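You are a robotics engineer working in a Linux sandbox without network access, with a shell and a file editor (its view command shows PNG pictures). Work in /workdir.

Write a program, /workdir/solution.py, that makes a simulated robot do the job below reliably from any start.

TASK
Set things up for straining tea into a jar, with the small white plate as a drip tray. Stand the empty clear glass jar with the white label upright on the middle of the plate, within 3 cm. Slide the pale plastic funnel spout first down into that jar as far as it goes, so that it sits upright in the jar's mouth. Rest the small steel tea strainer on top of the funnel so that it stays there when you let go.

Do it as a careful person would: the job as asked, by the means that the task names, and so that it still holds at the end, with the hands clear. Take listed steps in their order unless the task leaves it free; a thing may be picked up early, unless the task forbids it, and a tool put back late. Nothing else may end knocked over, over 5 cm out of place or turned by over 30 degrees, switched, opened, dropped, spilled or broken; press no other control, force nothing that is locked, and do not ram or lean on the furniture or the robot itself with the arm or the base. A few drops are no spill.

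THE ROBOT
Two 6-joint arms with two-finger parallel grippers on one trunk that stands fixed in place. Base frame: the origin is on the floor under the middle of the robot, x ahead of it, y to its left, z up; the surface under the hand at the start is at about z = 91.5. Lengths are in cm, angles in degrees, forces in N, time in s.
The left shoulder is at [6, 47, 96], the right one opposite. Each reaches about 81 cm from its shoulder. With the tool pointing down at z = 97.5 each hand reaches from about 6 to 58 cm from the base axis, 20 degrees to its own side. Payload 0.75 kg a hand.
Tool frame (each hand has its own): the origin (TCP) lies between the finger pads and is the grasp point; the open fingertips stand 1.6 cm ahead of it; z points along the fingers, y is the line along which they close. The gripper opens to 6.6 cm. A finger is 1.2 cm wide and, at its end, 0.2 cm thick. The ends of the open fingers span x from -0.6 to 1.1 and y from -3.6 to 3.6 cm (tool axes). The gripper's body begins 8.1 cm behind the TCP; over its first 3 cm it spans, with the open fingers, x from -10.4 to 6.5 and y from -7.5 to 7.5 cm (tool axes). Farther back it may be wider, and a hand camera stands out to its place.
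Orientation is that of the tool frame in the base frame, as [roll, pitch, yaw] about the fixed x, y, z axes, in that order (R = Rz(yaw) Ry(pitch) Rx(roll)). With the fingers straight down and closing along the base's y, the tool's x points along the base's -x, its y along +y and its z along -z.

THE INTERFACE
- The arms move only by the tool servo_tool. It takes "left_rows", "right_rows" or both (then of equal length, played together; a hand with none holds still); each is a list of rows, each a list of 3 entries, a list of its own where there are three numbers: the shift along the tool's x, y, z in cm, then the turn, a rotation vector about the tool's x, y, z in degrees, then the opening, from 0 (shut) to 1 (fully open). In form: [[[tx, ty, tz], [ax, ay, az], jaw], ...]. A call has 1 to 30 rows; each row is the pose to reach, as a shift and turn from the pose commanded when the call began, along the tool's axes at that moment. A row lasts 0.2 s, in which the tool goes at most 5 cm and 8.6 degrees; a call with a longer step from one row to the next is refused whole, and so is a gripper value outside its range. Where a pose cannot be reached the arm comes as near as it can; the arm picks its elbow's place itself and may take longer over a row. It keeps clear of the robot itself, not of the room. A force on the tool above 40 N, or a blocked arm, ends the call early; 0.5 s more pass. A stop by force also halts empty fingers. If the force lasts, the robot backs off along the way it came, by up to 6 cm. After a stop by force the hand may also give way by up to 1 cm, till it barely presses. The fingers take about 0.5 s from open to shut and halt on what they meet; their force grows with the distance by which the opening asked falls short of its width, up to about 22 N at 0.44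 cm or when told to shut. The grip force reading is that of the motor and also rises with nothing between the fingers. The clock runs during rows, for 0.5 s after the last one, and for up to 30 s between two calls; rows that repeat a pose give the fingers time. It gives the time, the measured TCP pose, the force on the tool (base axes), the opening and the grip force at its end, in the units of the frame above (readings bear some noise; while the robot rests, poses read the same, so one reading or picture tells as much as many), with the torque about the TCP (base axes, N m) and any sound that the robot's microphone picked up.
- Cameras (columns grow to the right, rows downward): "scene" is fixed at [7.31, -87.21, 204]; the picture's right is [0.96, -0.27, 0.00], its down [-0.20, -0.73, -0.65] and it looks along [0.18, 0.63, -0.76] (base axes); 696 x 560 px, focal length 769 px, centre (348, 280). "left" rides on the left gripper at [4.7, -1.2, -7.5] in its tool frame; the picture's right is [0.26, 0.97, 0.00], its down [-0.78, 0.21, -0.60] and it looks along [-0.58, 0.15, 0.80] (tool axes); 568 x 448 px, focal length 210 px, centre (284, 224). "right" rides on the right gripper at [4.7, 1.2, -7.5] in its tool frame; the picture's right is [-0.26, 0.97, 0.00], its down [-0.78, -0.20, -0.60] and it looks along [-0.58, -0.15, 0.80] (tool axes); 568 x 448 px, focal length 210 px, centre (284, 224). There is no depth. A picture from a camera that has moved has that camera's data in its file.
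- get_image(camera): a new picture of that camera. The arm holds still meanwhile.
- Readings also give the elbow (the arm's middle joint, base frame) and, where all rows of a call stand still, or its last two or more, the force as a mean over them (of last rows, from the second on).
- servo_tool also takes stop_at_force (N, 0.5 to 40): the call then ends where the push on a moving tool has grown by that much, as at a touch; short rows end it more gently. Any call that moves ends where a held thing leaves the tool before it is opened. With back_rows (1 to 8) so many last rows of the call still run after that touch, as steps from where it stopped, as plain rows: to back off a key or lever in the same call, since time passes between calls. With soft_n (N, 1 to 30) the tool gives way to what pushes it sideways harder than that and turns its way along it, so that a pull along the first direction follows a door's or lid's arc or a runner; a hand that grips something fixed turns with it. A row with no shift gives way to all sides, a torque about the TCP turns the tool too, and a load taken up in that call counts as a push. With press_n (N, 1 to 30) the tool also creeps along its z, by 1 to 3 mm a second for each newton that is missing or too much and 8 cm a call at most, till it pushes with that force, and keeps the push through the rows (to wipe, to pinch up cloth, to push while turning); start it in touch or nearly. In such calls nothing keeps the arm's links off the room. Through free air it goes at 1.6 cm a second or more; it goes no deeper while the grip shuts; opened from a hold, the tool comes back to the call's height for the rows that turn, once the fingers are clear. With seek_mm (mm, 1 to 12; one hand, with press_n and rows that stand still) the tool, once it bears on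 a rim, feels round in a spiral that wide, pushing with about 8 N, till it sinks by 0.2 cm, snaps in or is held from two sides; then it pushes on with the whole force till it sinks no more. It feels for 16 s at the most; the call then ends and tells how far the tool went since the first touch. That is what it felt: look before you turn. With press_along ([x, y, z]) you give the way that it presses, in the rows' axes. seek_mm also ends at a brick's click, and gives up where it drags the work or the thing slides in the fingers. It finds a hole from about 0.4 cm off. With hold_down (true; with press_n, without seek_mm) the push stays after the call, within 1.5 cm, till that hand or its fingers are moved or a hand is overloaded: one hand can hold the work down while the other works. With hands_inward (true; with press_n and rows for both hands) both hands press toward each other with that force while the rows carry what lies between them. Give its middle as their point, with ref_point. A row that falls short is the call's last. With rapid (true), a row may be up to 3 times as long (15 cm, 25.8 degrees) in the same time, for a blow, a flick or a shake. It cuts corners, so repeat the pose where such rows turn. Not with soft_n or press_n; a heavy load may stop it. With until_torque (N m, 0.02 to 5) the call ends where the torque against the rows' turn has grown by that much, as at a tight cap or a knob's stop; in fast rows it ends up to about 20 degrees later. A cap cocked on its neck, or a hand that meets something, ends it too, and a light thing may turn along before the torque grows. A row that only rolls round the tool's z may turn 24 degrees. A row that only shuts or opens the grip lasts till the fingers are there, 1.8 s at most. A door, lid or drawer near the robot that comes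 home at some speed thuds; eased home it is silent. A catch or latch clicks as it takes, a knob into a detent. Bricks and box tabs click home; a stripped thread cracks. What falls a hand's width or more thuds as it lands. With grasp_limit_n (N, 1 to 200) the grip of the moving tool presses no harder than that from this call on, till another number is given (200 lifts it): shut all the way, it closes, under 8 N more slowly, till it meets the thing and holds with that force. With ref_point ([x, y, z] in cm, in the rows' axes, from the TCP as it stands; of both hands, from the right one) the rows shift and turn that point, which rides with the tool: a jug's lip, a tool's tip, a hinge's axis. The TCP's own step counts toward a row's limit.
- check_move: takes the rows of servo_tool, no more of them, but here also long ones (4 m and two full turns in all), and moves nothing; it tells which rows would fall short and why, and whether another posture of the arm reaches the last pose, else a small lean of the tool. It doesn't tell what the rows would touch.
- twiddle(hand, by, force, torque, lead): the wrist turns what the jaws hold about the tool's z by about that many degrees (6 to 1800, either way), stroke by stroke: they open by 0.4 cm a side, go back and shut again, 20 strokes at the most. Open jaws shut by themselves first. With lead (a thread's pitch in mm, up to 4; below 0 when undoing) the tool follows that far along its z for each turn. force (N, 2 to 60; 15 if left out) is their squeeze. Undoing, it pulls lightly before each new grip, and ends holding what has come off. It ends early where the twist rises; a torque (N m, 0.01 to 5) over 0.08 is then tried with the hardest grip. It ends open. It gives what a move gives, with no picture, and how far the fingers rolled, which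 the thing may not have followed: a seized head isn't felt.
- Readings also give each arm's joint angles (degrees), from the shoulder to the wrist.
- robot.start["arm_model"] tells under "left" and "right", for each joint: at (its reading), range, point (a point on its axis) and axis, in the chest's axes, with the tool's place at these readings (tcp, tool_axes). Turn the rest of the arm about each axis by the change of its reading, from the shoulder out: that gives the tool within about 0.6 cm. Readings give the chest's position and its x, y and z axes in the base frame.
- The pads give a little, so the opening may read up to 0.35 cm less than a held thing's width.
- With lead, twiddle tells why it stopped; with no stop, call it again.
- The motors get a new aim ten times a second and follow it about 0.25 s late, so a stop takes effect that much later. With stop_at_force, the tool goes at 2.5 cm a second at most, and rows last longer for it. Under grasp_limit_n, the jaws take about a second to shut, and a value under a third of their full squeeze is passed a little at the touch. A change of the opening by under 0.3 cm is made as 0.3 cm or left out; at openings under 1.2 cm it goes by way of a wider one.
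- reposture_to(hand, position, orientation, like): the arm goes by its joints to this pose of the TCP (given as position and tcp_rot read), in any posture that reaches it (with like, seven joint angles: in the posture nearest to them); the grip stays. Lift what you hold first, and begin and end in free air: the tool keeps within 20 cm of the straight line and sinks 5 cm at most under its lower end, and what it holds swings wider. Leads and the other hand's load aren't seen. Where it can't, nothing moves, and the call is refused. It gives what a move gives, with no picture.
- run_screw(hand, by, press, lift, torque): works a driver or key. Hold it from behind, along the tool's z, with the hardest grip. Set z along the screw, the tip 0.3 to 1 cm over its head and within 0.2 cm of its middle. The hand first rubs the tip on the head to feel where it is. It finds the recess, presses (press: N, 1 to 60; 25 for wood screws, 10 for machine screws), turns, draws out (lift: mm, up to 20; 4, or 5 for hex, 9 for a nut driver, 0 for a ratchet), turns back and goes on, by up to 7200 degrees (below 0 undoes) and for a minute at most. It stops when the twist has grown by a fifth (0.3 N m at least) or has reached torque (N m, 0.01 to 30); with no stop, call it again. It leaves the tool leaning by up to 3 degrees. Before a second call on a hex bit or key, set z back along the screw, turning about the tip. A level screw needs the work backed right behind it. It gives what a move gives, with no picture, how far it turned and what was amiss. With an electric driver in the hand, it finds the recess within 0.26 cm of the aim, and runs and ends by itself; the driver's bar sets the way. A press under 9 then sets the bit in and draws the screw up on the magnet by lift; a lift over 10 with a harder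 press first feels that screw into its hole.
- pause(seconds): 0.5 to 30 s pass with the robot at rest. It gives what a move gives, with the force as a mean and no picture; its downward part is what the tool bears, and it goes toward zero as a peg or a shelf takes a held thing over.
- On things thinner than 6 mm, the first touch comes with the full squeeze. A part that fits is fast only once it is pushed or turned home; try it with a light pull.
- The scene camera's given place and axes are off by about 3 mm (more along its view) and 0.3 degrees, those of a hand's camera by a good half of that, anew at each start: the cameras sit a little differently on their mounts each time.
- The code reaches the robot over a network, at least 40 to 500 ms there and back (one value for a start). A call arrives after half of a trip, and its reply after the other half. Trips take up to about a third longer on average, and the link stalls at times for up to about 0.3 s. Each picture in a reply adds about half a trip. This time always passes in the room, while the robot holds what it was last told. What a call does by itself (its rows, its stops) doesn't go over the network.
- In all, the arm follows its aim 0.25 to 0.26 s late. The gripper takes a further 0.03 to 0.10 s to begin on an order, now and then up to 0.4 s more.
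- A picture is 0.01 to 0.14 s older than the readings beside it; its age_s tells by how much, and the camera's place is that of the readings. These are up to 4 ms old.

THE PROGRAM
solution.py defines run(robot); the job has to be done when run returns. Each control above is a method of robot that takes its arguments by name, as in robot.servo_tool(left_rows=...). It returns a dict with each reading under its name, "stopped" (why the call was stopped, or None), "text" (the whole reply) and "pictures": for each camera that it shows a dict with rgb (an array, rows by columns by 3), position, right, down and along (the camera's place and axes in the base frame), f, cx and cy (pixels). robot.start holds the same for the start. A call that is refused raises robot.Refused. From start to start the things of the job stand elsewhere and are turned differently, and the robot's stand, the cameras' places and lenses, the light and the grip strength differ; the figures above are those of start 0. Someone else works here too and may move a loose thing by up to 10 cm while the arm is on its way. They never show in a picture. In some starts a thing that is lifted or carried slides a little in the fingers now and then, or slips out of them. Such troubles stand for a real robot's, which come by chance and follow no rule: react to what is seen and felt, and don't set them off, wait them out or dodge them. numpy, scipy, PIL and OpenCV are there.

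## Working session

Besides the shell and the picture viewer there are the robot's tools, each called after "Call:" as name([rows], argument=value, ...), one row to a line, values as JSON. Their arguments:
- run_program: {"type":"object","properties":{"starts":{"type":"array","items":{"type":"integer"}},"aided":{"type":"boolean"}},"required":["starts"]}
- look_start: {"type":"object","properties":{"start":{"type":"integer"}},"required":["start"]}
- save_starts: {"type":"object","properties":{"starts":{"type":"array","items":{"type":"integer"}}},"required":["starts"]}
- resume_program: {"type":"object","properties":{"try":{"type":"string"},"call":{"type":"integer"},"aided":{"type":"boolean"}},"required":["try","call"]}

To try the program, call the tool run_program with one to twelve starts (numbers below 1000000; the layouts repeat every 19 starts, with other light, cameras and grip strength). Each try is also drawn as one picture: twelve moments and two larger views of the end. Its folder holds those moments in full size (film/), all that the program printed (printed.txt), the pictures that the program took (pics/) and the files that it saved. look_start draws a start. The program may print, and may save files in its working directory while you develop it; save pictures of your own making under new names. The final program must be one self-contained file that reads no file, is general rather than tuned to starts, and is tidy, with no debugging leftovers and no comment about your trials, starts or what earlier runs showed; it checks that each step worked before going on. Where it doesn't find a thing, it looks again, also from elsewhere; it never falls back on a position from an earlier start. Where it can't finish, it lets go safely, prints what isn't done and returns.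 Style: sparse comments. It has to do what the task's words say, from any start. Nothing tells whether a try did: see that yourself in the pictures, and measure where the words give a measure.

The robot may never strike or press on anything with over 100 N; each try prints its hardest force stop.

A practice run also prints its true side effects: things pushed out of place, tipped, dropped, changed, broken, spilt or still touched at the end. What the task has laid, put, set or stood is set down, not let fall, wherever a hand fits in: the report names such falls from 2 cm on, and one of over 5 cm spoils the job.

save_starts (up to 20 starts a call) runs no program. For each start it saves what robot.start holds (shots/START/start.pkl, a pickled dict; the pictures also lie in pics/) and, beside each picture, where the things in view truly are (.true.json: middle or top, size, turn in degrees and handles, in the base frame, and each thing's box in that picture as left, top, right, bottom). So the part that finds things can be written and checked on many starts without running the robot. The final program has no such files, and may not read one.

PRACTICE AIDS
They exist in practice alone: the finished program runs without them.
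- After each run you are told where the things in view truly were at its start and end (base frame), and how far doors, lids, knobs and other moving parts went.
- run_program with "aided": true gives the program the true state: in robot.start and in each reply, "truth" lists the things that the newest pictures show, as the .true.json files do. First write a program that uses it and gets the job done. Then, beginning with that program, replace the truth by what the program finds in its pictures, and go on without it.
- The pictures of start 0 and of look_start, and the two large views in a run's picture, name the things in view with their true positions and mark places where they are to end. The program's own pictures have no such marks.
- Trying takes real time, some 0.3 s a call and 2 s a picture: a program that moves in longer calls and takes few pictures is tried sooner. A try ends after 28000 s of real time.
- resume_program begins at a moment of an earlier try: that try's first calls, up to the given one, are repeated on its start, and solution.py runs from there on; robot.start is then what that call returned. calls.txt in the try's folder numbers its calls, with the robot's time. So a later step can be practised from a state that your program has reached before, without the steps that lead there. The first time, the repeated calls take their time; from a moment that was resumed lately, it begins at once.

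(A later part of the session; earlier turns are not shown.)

View /workdir/pics/c_jar_scene.png

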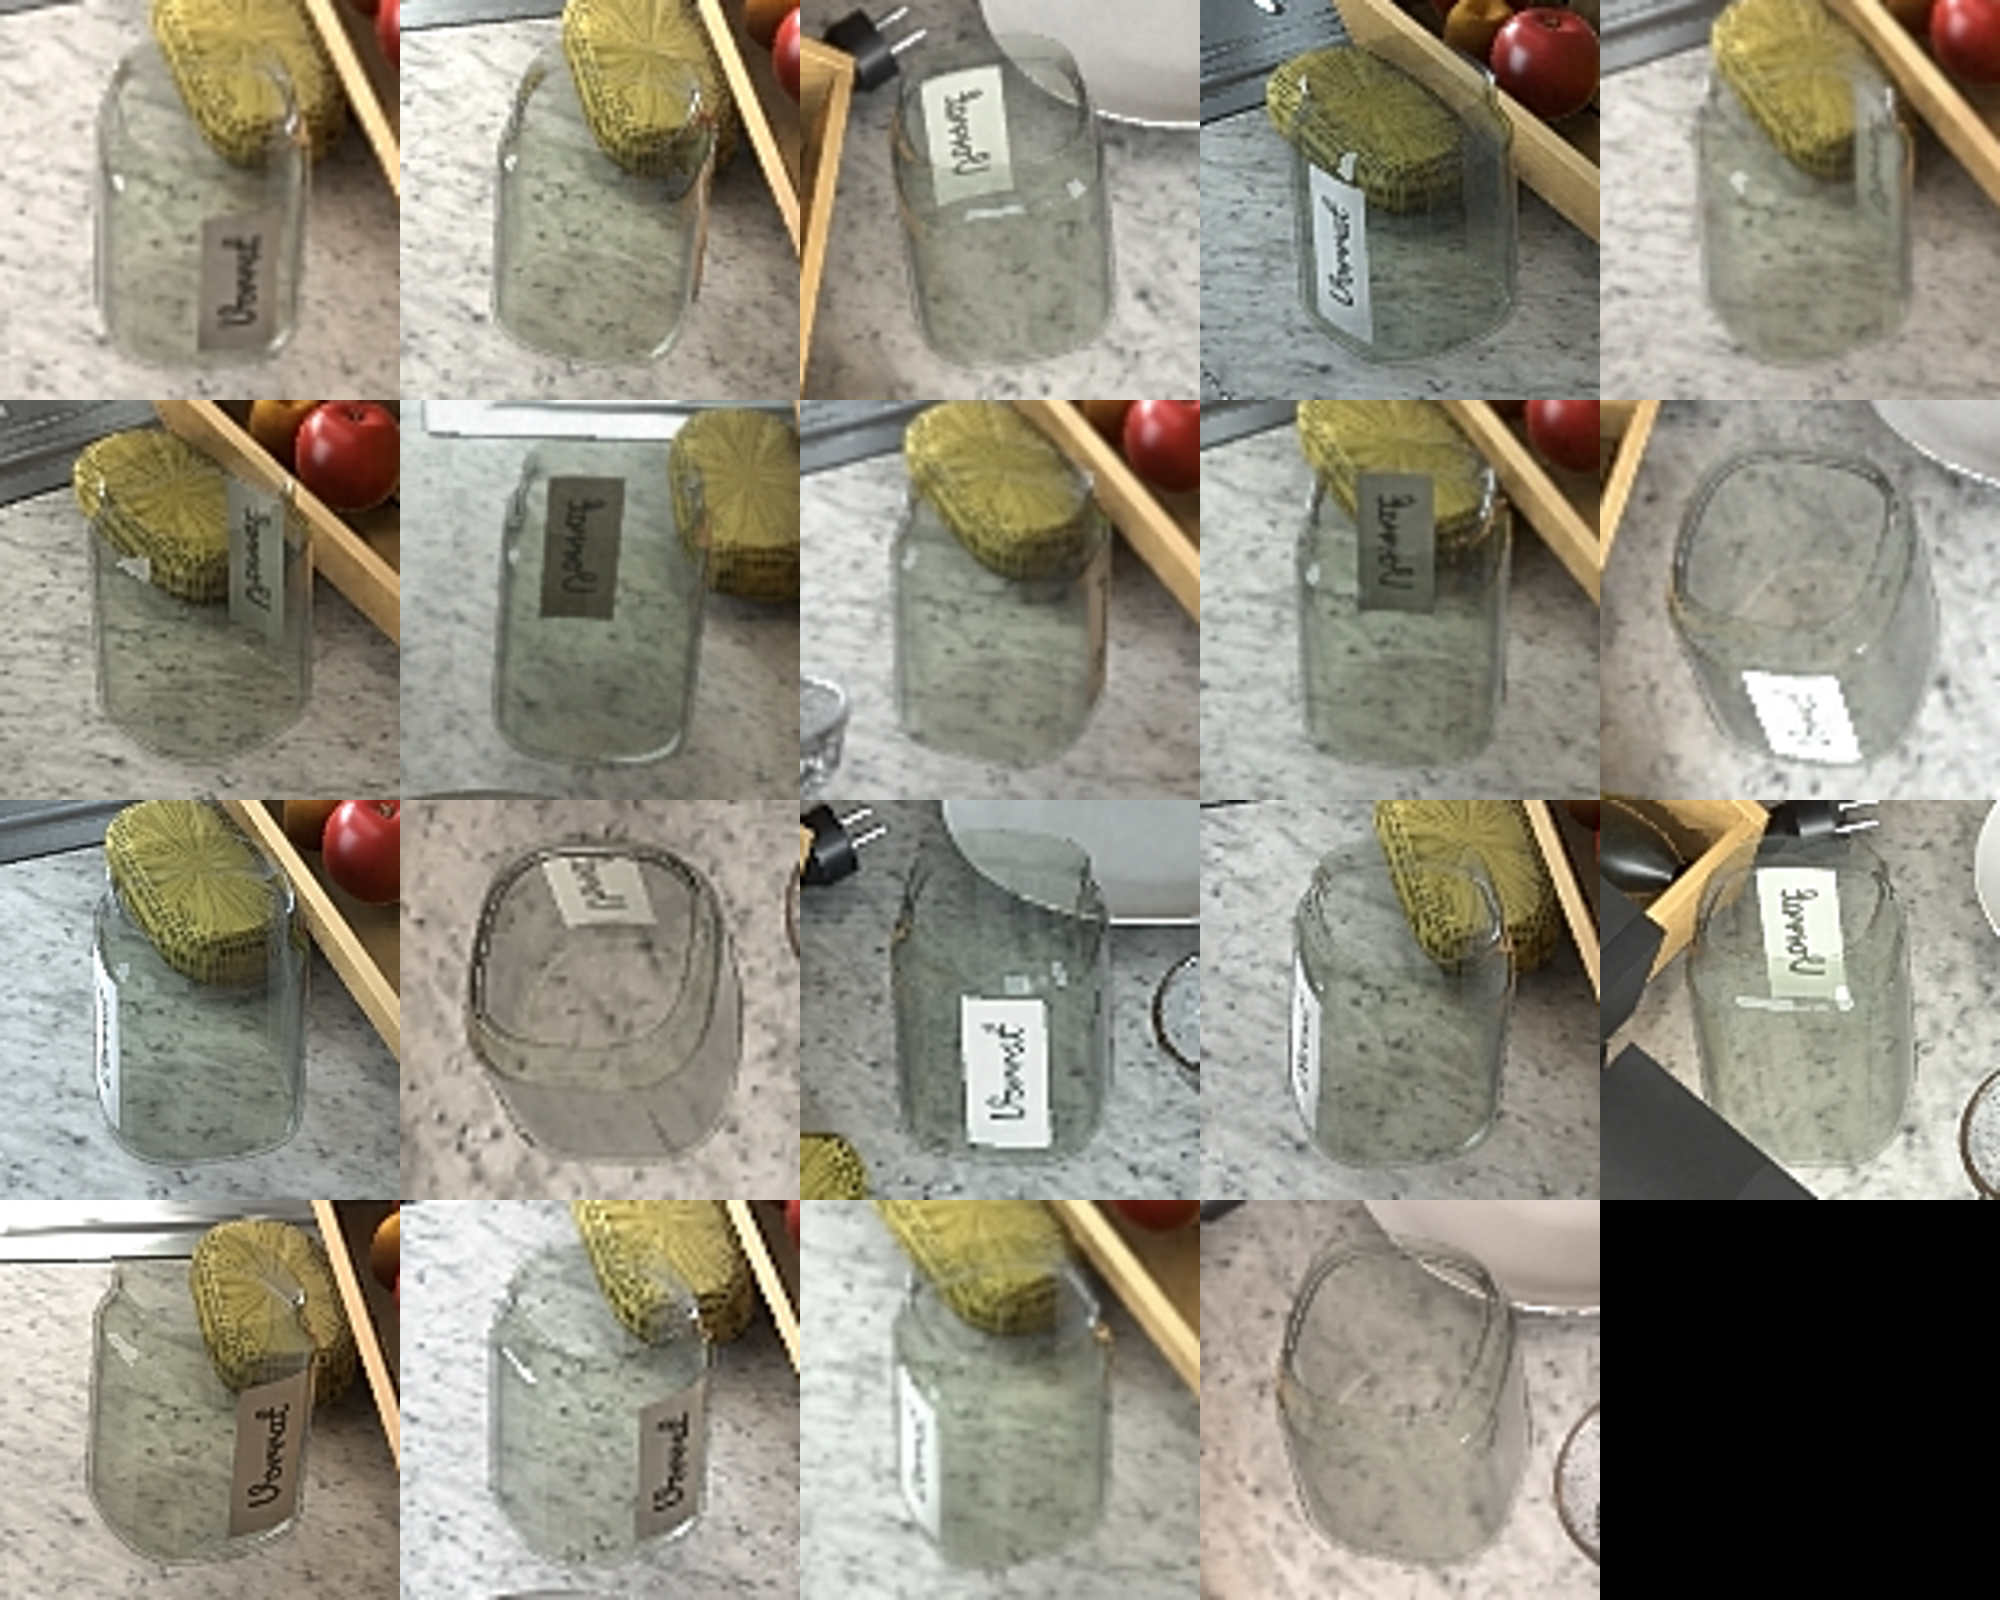

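View /workdir/pics/c_strainer_scene.png

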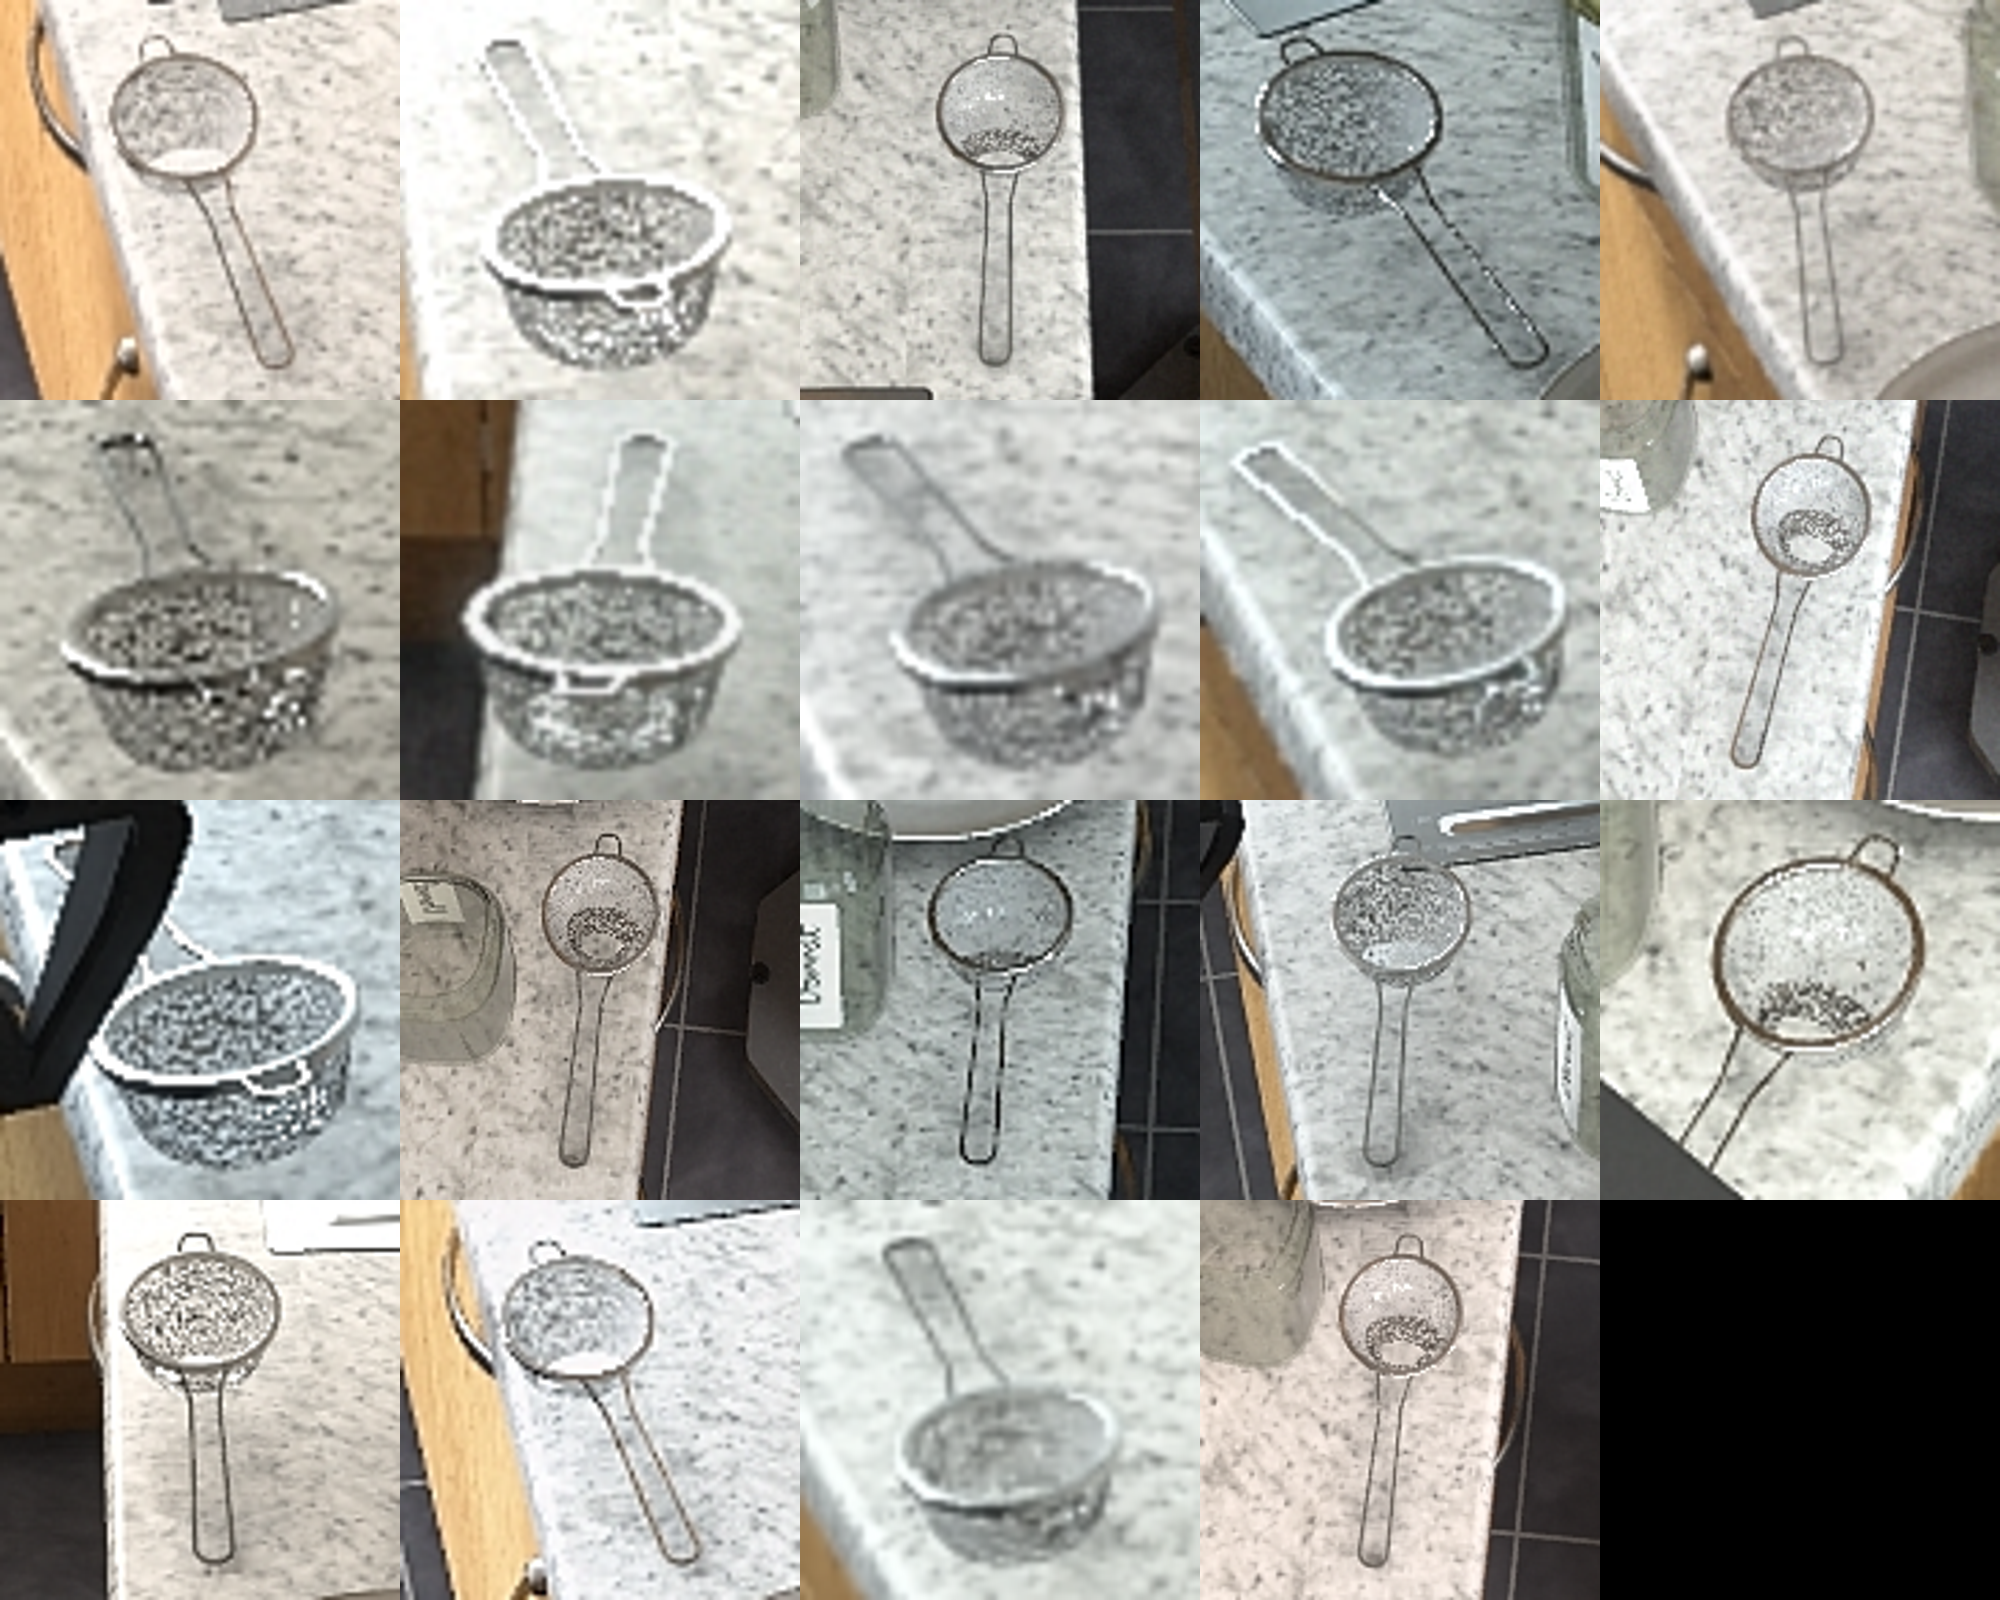

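View /workdir/pics/c_funnel_scene.png

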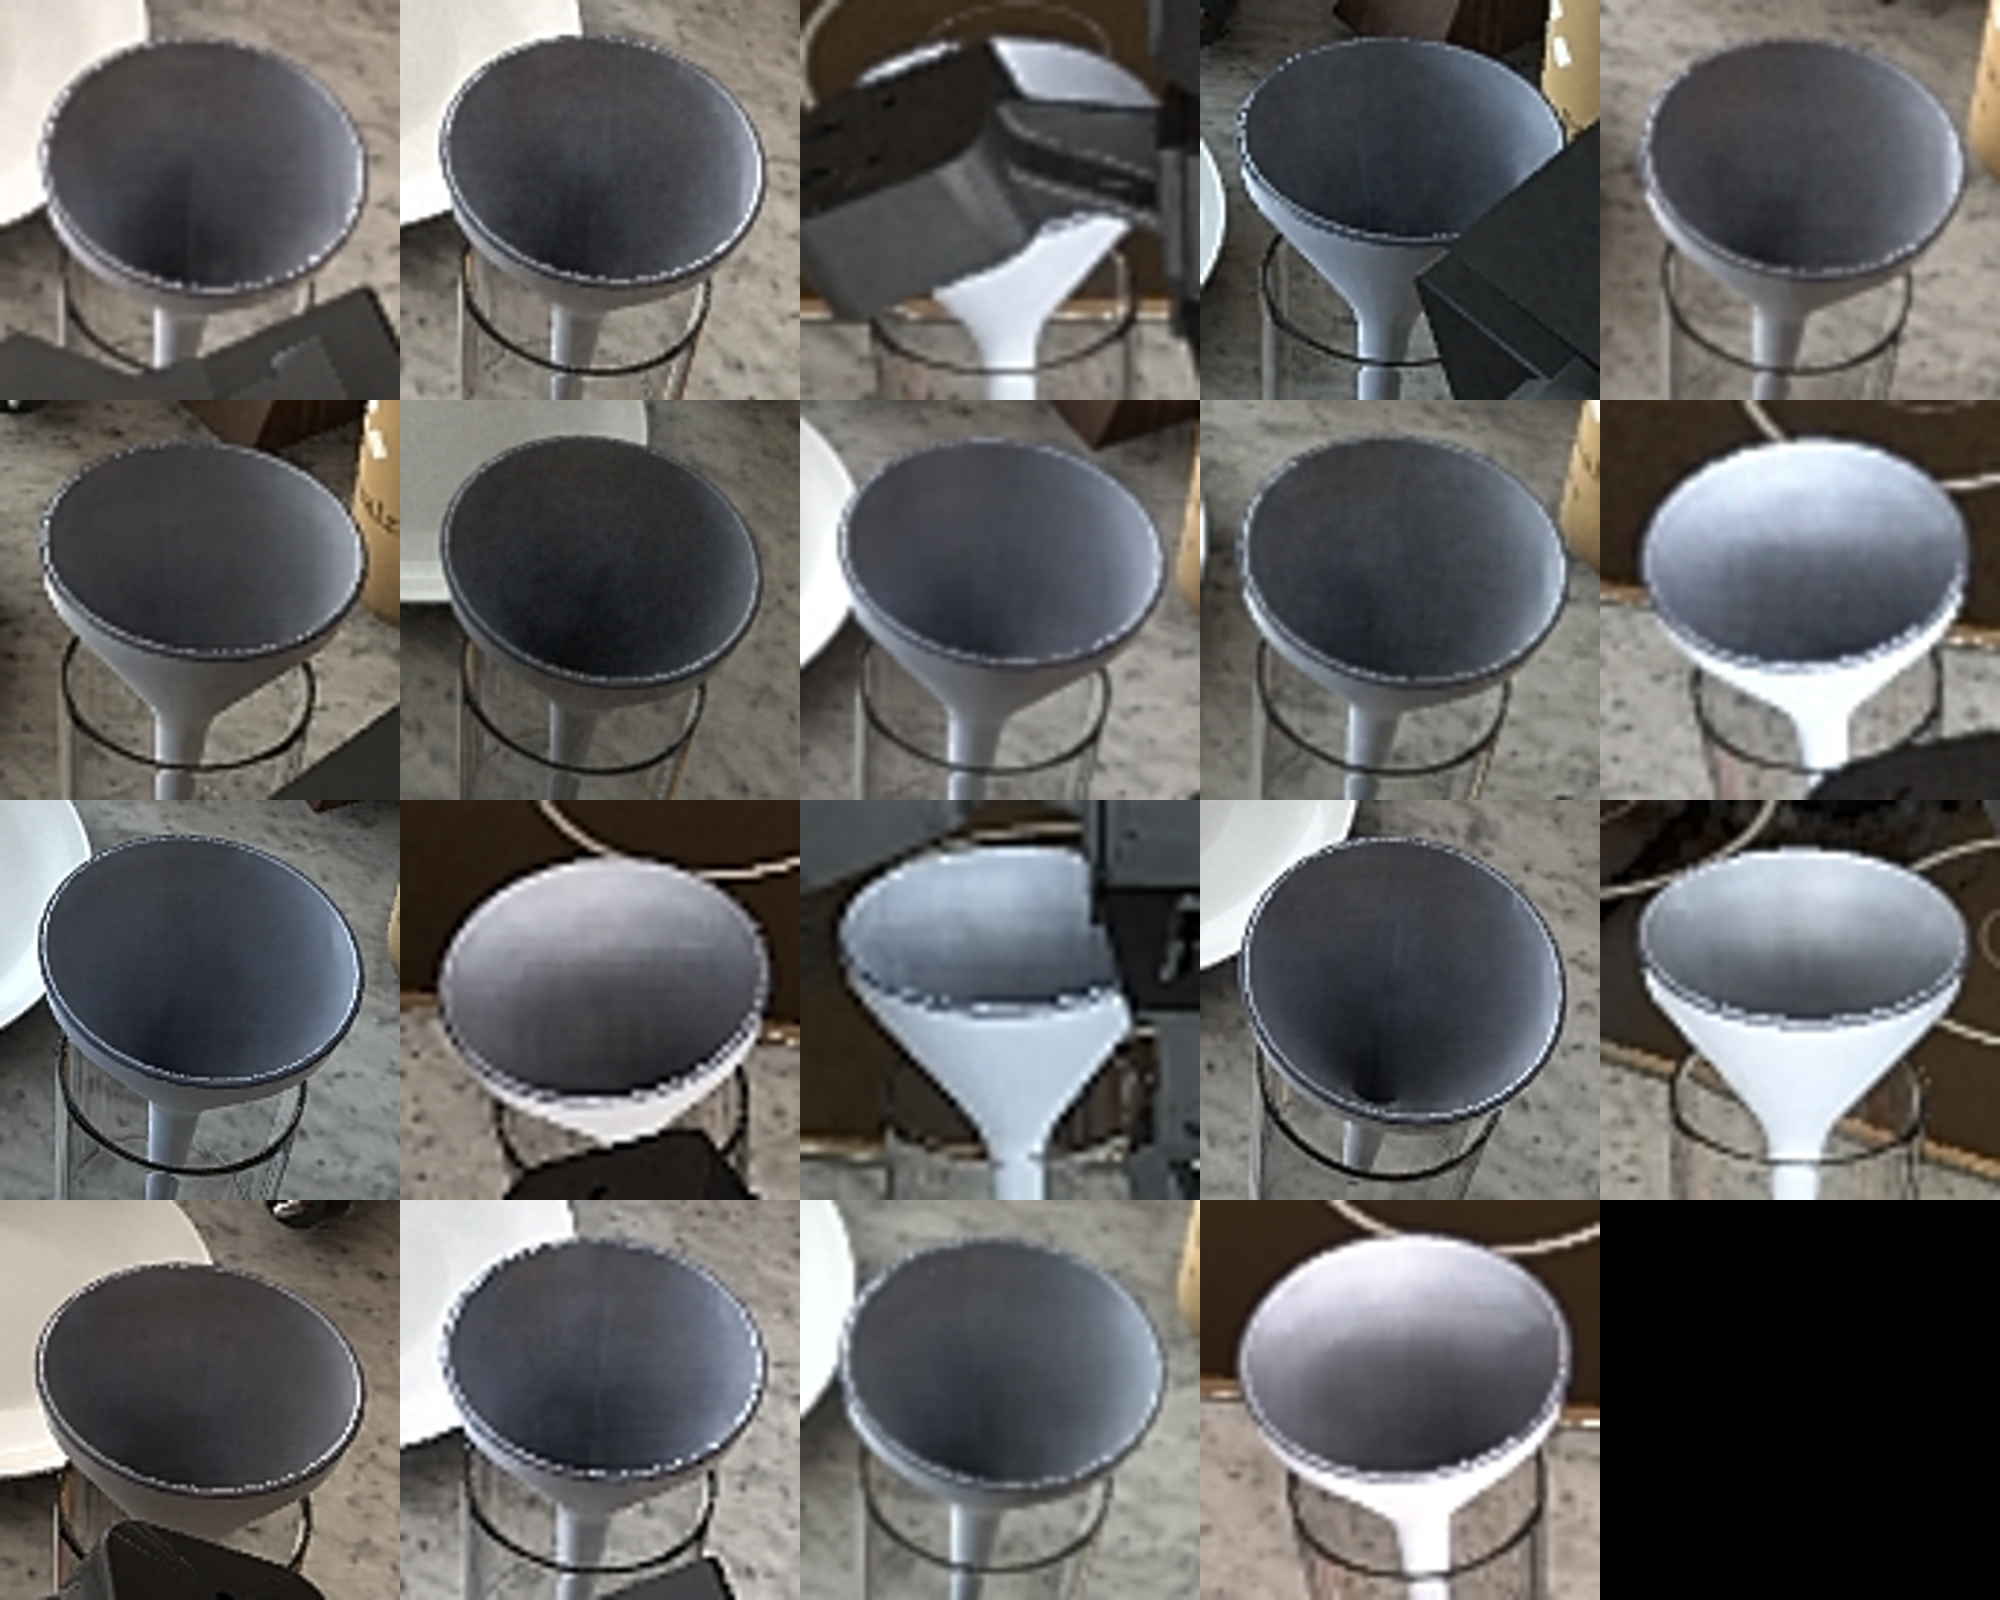

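View /workdir/pics/c_jar_left.png

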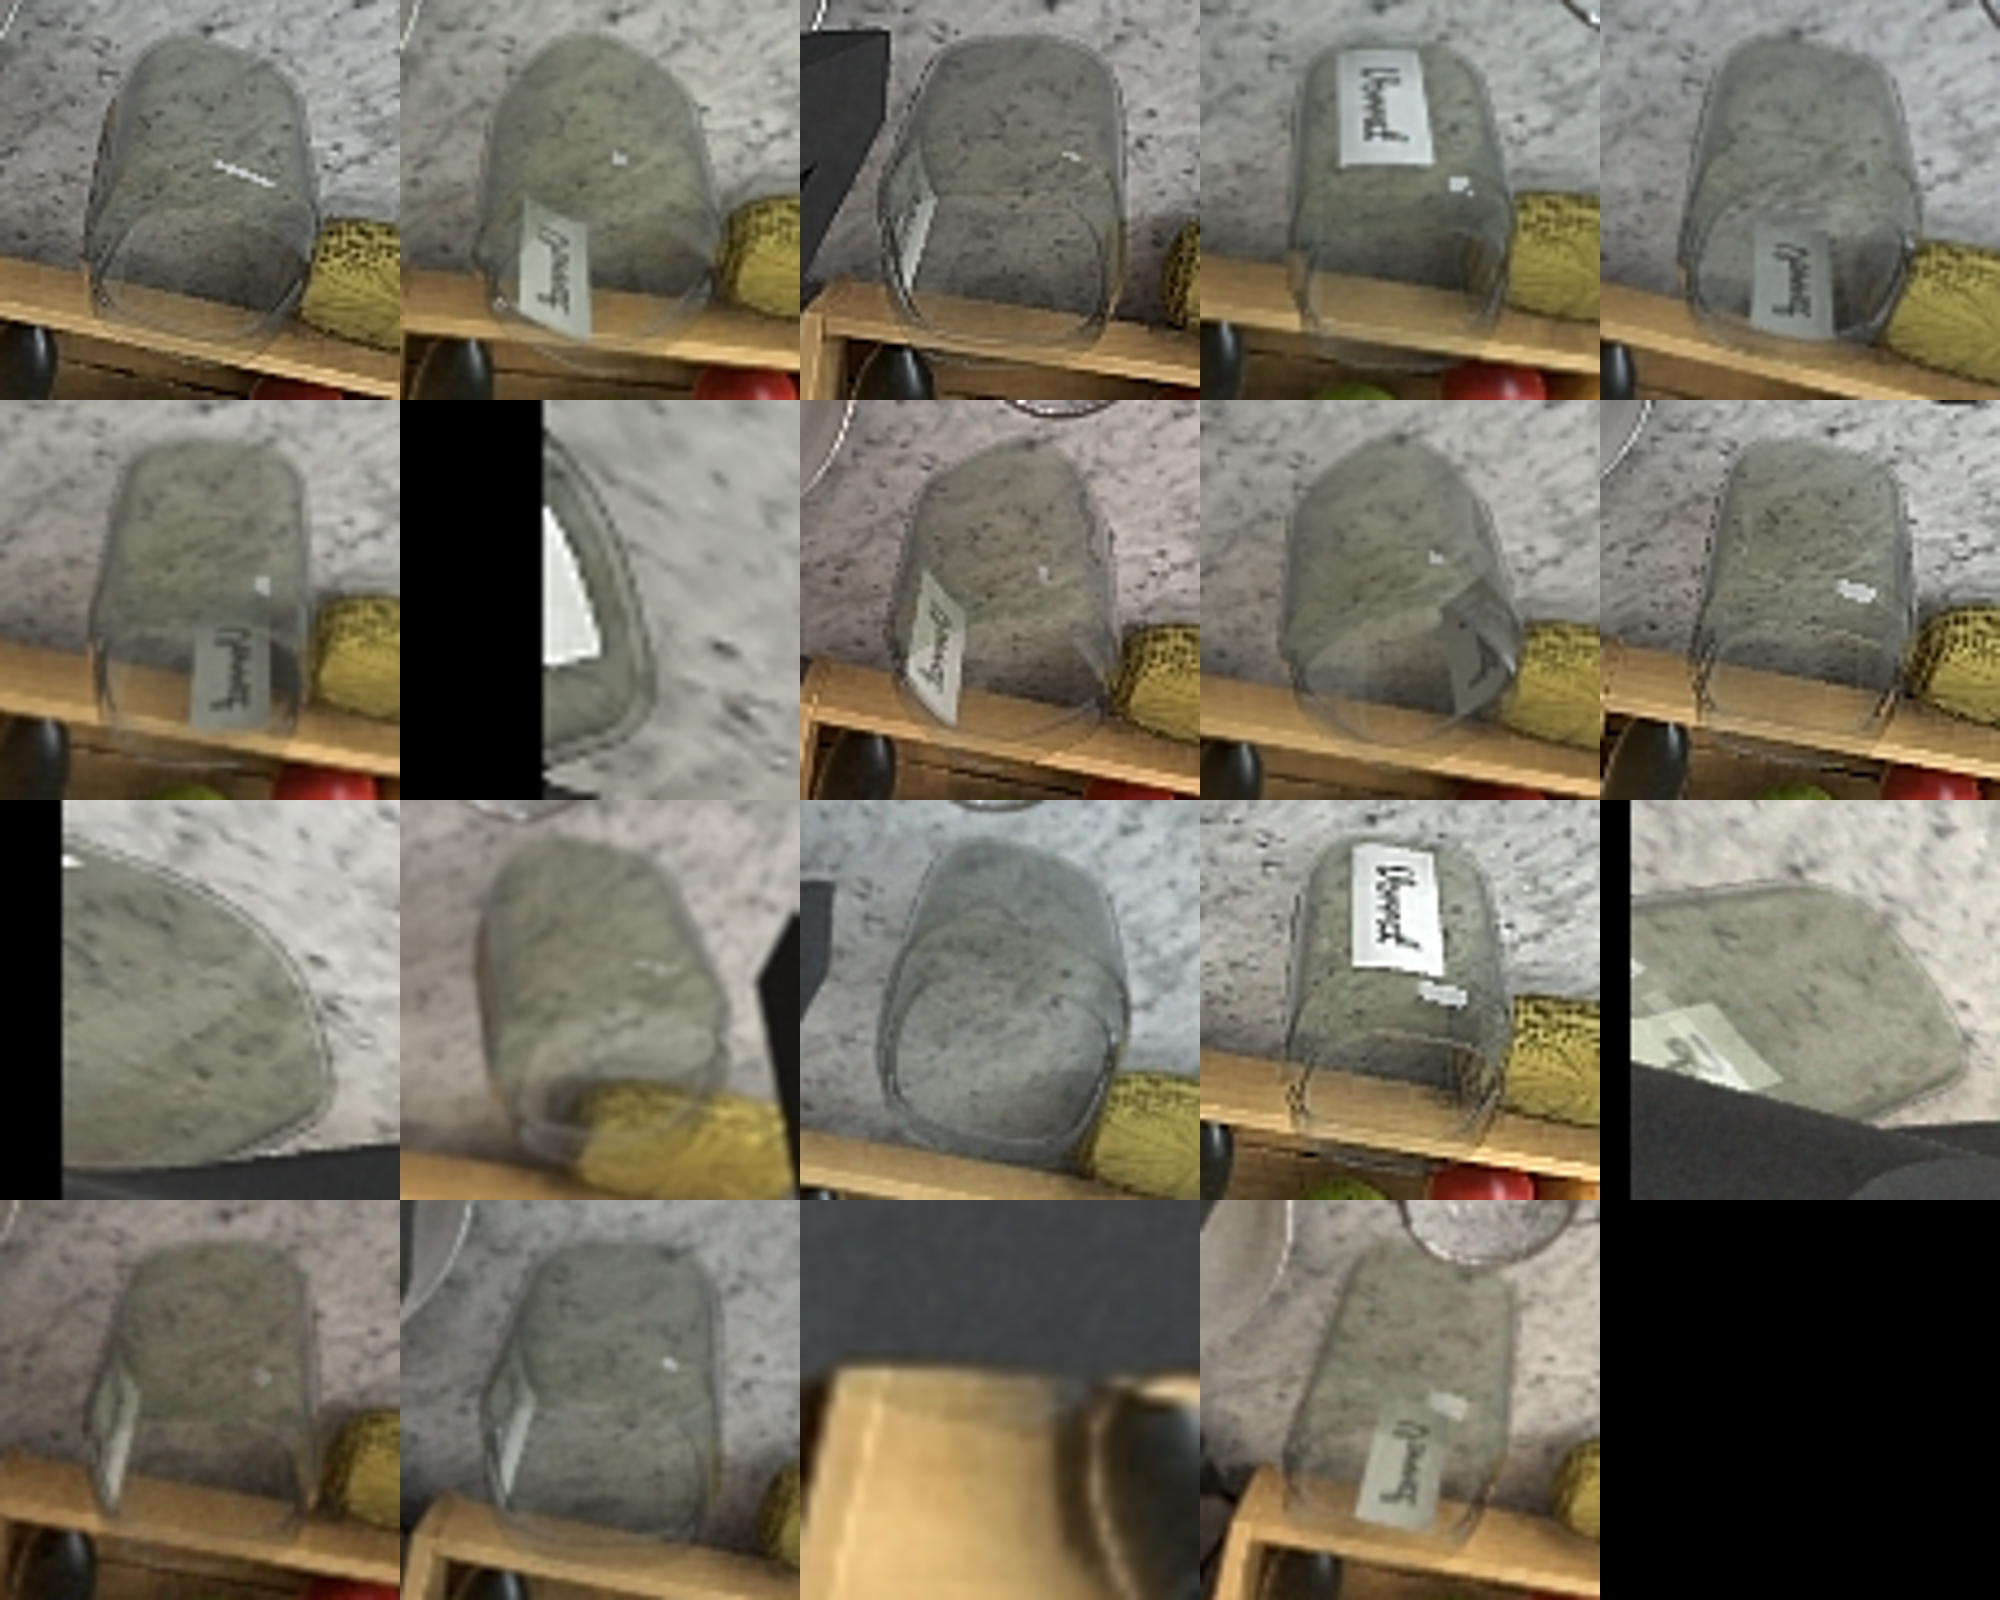

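```bash
cd /workdir; python3 -c "
from PIL import Image
W=Image.new('RGB',(568*3,448*2))
for j,(i,c) in enumerate([(0,'left'),(3,'left'),(18,'left'),(18,'right'),(6,'right'),(14,'right')]):
    W.paste(Image.open(f'shots/{i}/pics/000_{c}.png'),(568*(j%3),448*(j//3)))
W.save(f'pics/m3.png')
"
```

```text
(no output)
```

View /workdir/pics/m3.png

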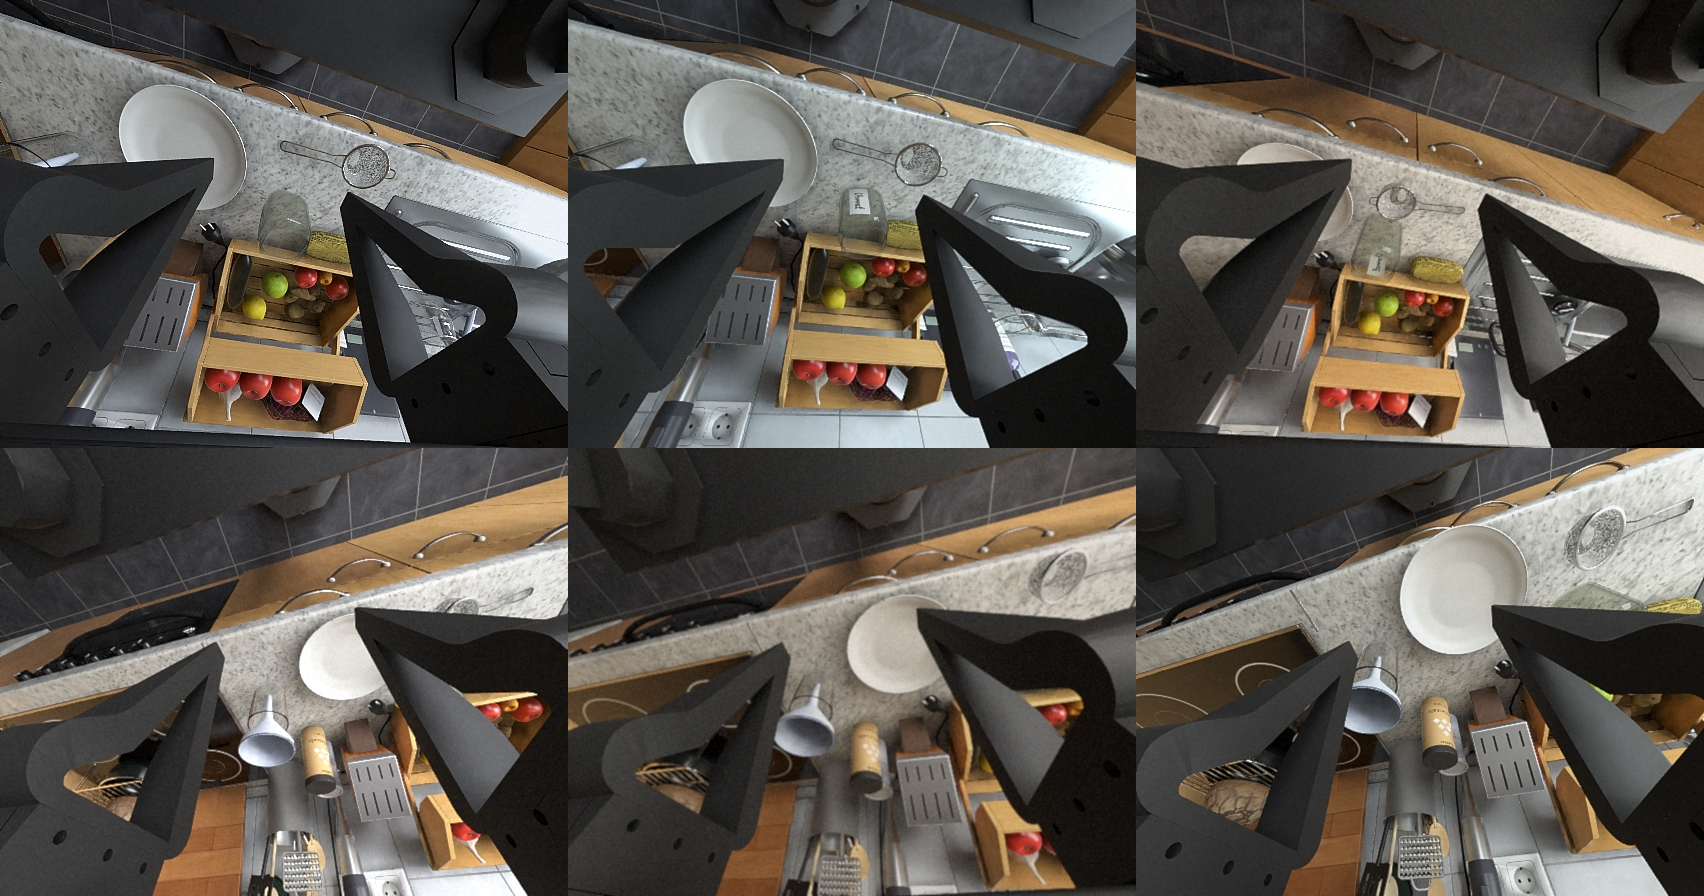

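```bash
cd /workdir; pip list 2>/dev/null | head -40; which gcc g++; cat > solution.py <<'E'
import numpy as np, time
def show(tag, r):
    print('==',tag); print(r['text']); print('keys',[k for k in r if k not in('text',)], list(r.get('pictures',{})))
    if 'truth' in r:
        t=r['truth']; print(str(t)[:1500])
def run(robot):
    print([m for m in dir(robot) if not m.startswith('_')])
    show('start',robot.start)
    r=robot.pause(seconds=3); show('pause',r)
    r=robot.get_image(camera='scene'); show('img',r)
    r=robot.check_move(left_rows=[[[0,0,-30],[0,0,0],1],[[-60,0,-30],[0,0,0],1]]); show('check',r)
    r=robot.servo_tool(left_rows=[[[0,2*i,0],[0,0,0],1-0.1*i] for i in range(1,6)]); show('move',r)
    r=robot.servo_tool(left_rows=[[[0,0,0],[0,0,0],0] for i in range(1,6)]); show('shut',r)
    r=robot.get_image(camera='left'); show('img',r)
E
```

```text
which: no gcc in (/usr/local/sbin:/usr/local/bin:/usr/sbin:/usr/bin:/sbin:/bin)
which: no g++ in (/usr/local/sbin:/usr/local/bin:/usr/sbin:/usr/bin:/sbin:/bin)
```

Call:
run_program(starts=[0], aided=true)

```text
start 0: the program ran to its end; ended at 8 s after 6 calls; force stops 0; side effects: none; picture: runs/002_start0/film.png
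truly, at the start (base frame, cm): glass jar middle [42.1, 18.6, 96.7], turned -9.0 degrees; side plate middle [36.0, 0.0, 92.0], turned -90.0 degrees; funnel middle [41.0, -18.0, 99.0], turned -90.0 degrees; glass jar top [42.1, 18.6, 91.4], turned -9.0 degrees; tea strainer middle [29.4, 23.7, 93.4], turned 95.0 degrees; blender plug middle [51.2, 5.7, 92.7], turned -58.0 degrees; tumbler middle [41.0, -18.0, 95.6], turned -90.0 degrees; scouring sponge middle [48.0, 31.0, 92.4]; tomato middle [55.4, 27.4, 95.4], turned 110.0 degrees; cooling rack middle [62.8, -64.7, 95.7], turned -90.0 degrees; tomato middle [65.7, 14.0, 112.0], turned 61.0 degrees; rye loaf middle [65.0, -64.6, 103.0]; tomato middle [66.0, 20.2, 112.2], turned 9.0 degrees; apricot middle [54.3, 31.6, 94.9], turned -90.0 degrees; lime middle [59.6, 21.2, 96.0], turned -89.0 degrees; enamel pan middle [63.1, -56.7, 94.9], turned 88.0 degrees
truly, at the end (base frame, cm): glass jar middle [42.1, 18.6, 96.7], turned -9.0 degrees; side plate middle [36.0, 0.0, 92.0], turned -90.0 degrees; funnel middle [41.0, -18.0, 99.0], turned -90.0 degrees; tea strainer middle [29.4, 23.7, 93.4], turned 95.0 degrees; scouring sponge middle [48.0, 31.0, 92.4]; tomato middle [55.4, 27.4, 95.4], turned 110.0 degrees; tumbler middle [41.0, -18.0, 95.6], turned -90.0 degrees; apricot middle [54.3, 31.6, 94.9], turned -90.0 degrees; blender plug middle [51.2, 5.7, 92.7], turned -58.0 degrees; cooling rack middle [62.8, -64.7, 95.7], turned -90.0 degrees; lime middle [59.6, 21.2, 96.0], turned -89.0 degrees; tomato middle [57.0, 35.8, 95.5], turned 160.0 degrees; tomato middle [66.0, 20.2, 112.2], turned 9.0 degrees; rye loaf middle [65.0, -64.6, 103.0]; tomato middle [65.7, 14.0, 112.0], turned 61.0 degrees; enamel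 pan middle [63.1, -56.7, 94.9], turned 88.0 degrees
0, 'tilt': 0, 'foot_top_z': [91.0, 95.7], 'handles': [[29.8, 19.7, 92.4]]}, {'name': 'scouring sponge', 'centre': [48.0, 31.0, 92.4], 'corners': [[50.5, 25.3, 92.0], [50.1, 37.0, 92.4], [45.9, 37.0, 92.4], [45.6, 25.3, 92.9]], 'top_z': 93.9}, {'name': 'tomato', 'centre': [55.4, 27.4, 95.4], 'size': [5.2, 5.0, 4.5], 'yaw': 110.0, 'tilt': 8, 'foot_top_z': [92.6, 98.1]}, {'name': 'tumbler', 'centre': [41.0, -18.0, 95.6], 'size': [8.0, 7.8, 9.2], 'yaw': -90.0, 'tilt': 0, 'foot_top_z': [91.0, 100.2]}, {'name': 'apricot', 'centre': [54.3, 31.6, 94.9], 'size': [3.6, 3.6, 3.6], 'yaw': -90.0, 'tilt': 7, 'foot_top_z': [92.8, 97.0]}, {'name': 'blender plug', 'centre': [51.2, 5.7, 92.7], 'size': [3.6, 3.6, 7.1], 'yaw': -58.0, 'tilt': 102, 'foot_top_z': [90.0, 95.4]}, {'name': 'cooling rack', 'centre': [62.8, -64.7, 95.7], 'size': [23.0, 20.4, 8.5], 'yaw': -90.0, 'tilt': 0, 'foot_top_z': [91.5, 100.0]}, {'name': 'lime', 'centre'
== img
taken
keys ['stopped', 'taken', 'truth', 'pictures'] ['left']
[{'name': 'glass jar', 'centre': [42.1, 18.6, 96.7], 'size': [8.4, 8.4, 11.4], 'yaw': -9.0, 'tilt': 0, 'foot_top_z': [91.0, 102.4]}, {'name': 'side plate', 'centre': [36.0, 0.0, 92.0], 'size': [20.0, 19.7, 2.0], 'yaw': -90.0, 'tilt': 0, 'foot_top_z': [91.0, 93.0]}, {'name': 'funnel', 'centre': [41.0, -18.0, 99.0], 'size': [9.6, 9.1, 13.6], 'yaw': -90.0, 'tilt': 0, 'foot_top_z': [92.2, 105.8]}, {'name': 'tea strainer', 'centre': [29.4, 23.7, 93.4], 'size': [18.4, 6.5, 4.7], 'yaw': 95.0, 'tilt': 0, 'foot_top_z': [91.0, 95.7], 'handles': [[29.8, 19.7, 92.4]]}, {'name': 'scouring sponge', 'centre': [48.0, 31.0, 92.4], 'corners': [[50.5, 25.3, 92.0], [50.1, 37.0, 92.4], [45.9, 37.0, 92.4], [45.6, 25.3, 92.9]], 'top_z': 93.9}, {'name': 'tomato',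 'centre': [55.4, 27.4, 95.4], 'size': [5.2, 5.0, 4.5], 'yaw': 110.0, 'tilt': 8, 'foot_top_z': [92.6, 98.1]}, {'name': 'tumbler', 'centre': [41.0, -18.0, 95.6], 'size': [8.0, 7.8, 9.2], 'yaw': -90.0, 'tilt': 0, 'foot_top_z': [91.0, 100.2]}, {'name': 'apricot', 'centre': [54.3, 31.6, 94.9], 'size': [3.6, 3.6, 3.6], 'yaw': -90.0, 'tilt': 7, 'foot_top_z': [92.8, 97.0]}, {'name': 'blender plug', 'centre': [51.2, 5.7, 92.7], 'size': [3.6, 3.6, 7.1], 'yaw': -58.0, 'tilt': 102, 'foot_top_z': [90.0, 95.4]}, {'name': 'cooling rack', 'centre': [62.8, -64.7, 95.7], 'size': [23.0, 20.4, 8.5], 'yaw': -90.0, 'tilt': 0, 'foot_top_z': [91.5, 100.0]}, {'name': 'lime', 'centre': [59.6, 21.2, 96.0], 'size': [6.0, 6.0, 6.1], 'yaw': -89.0, 'tilt': 88, 'foot_top_
```

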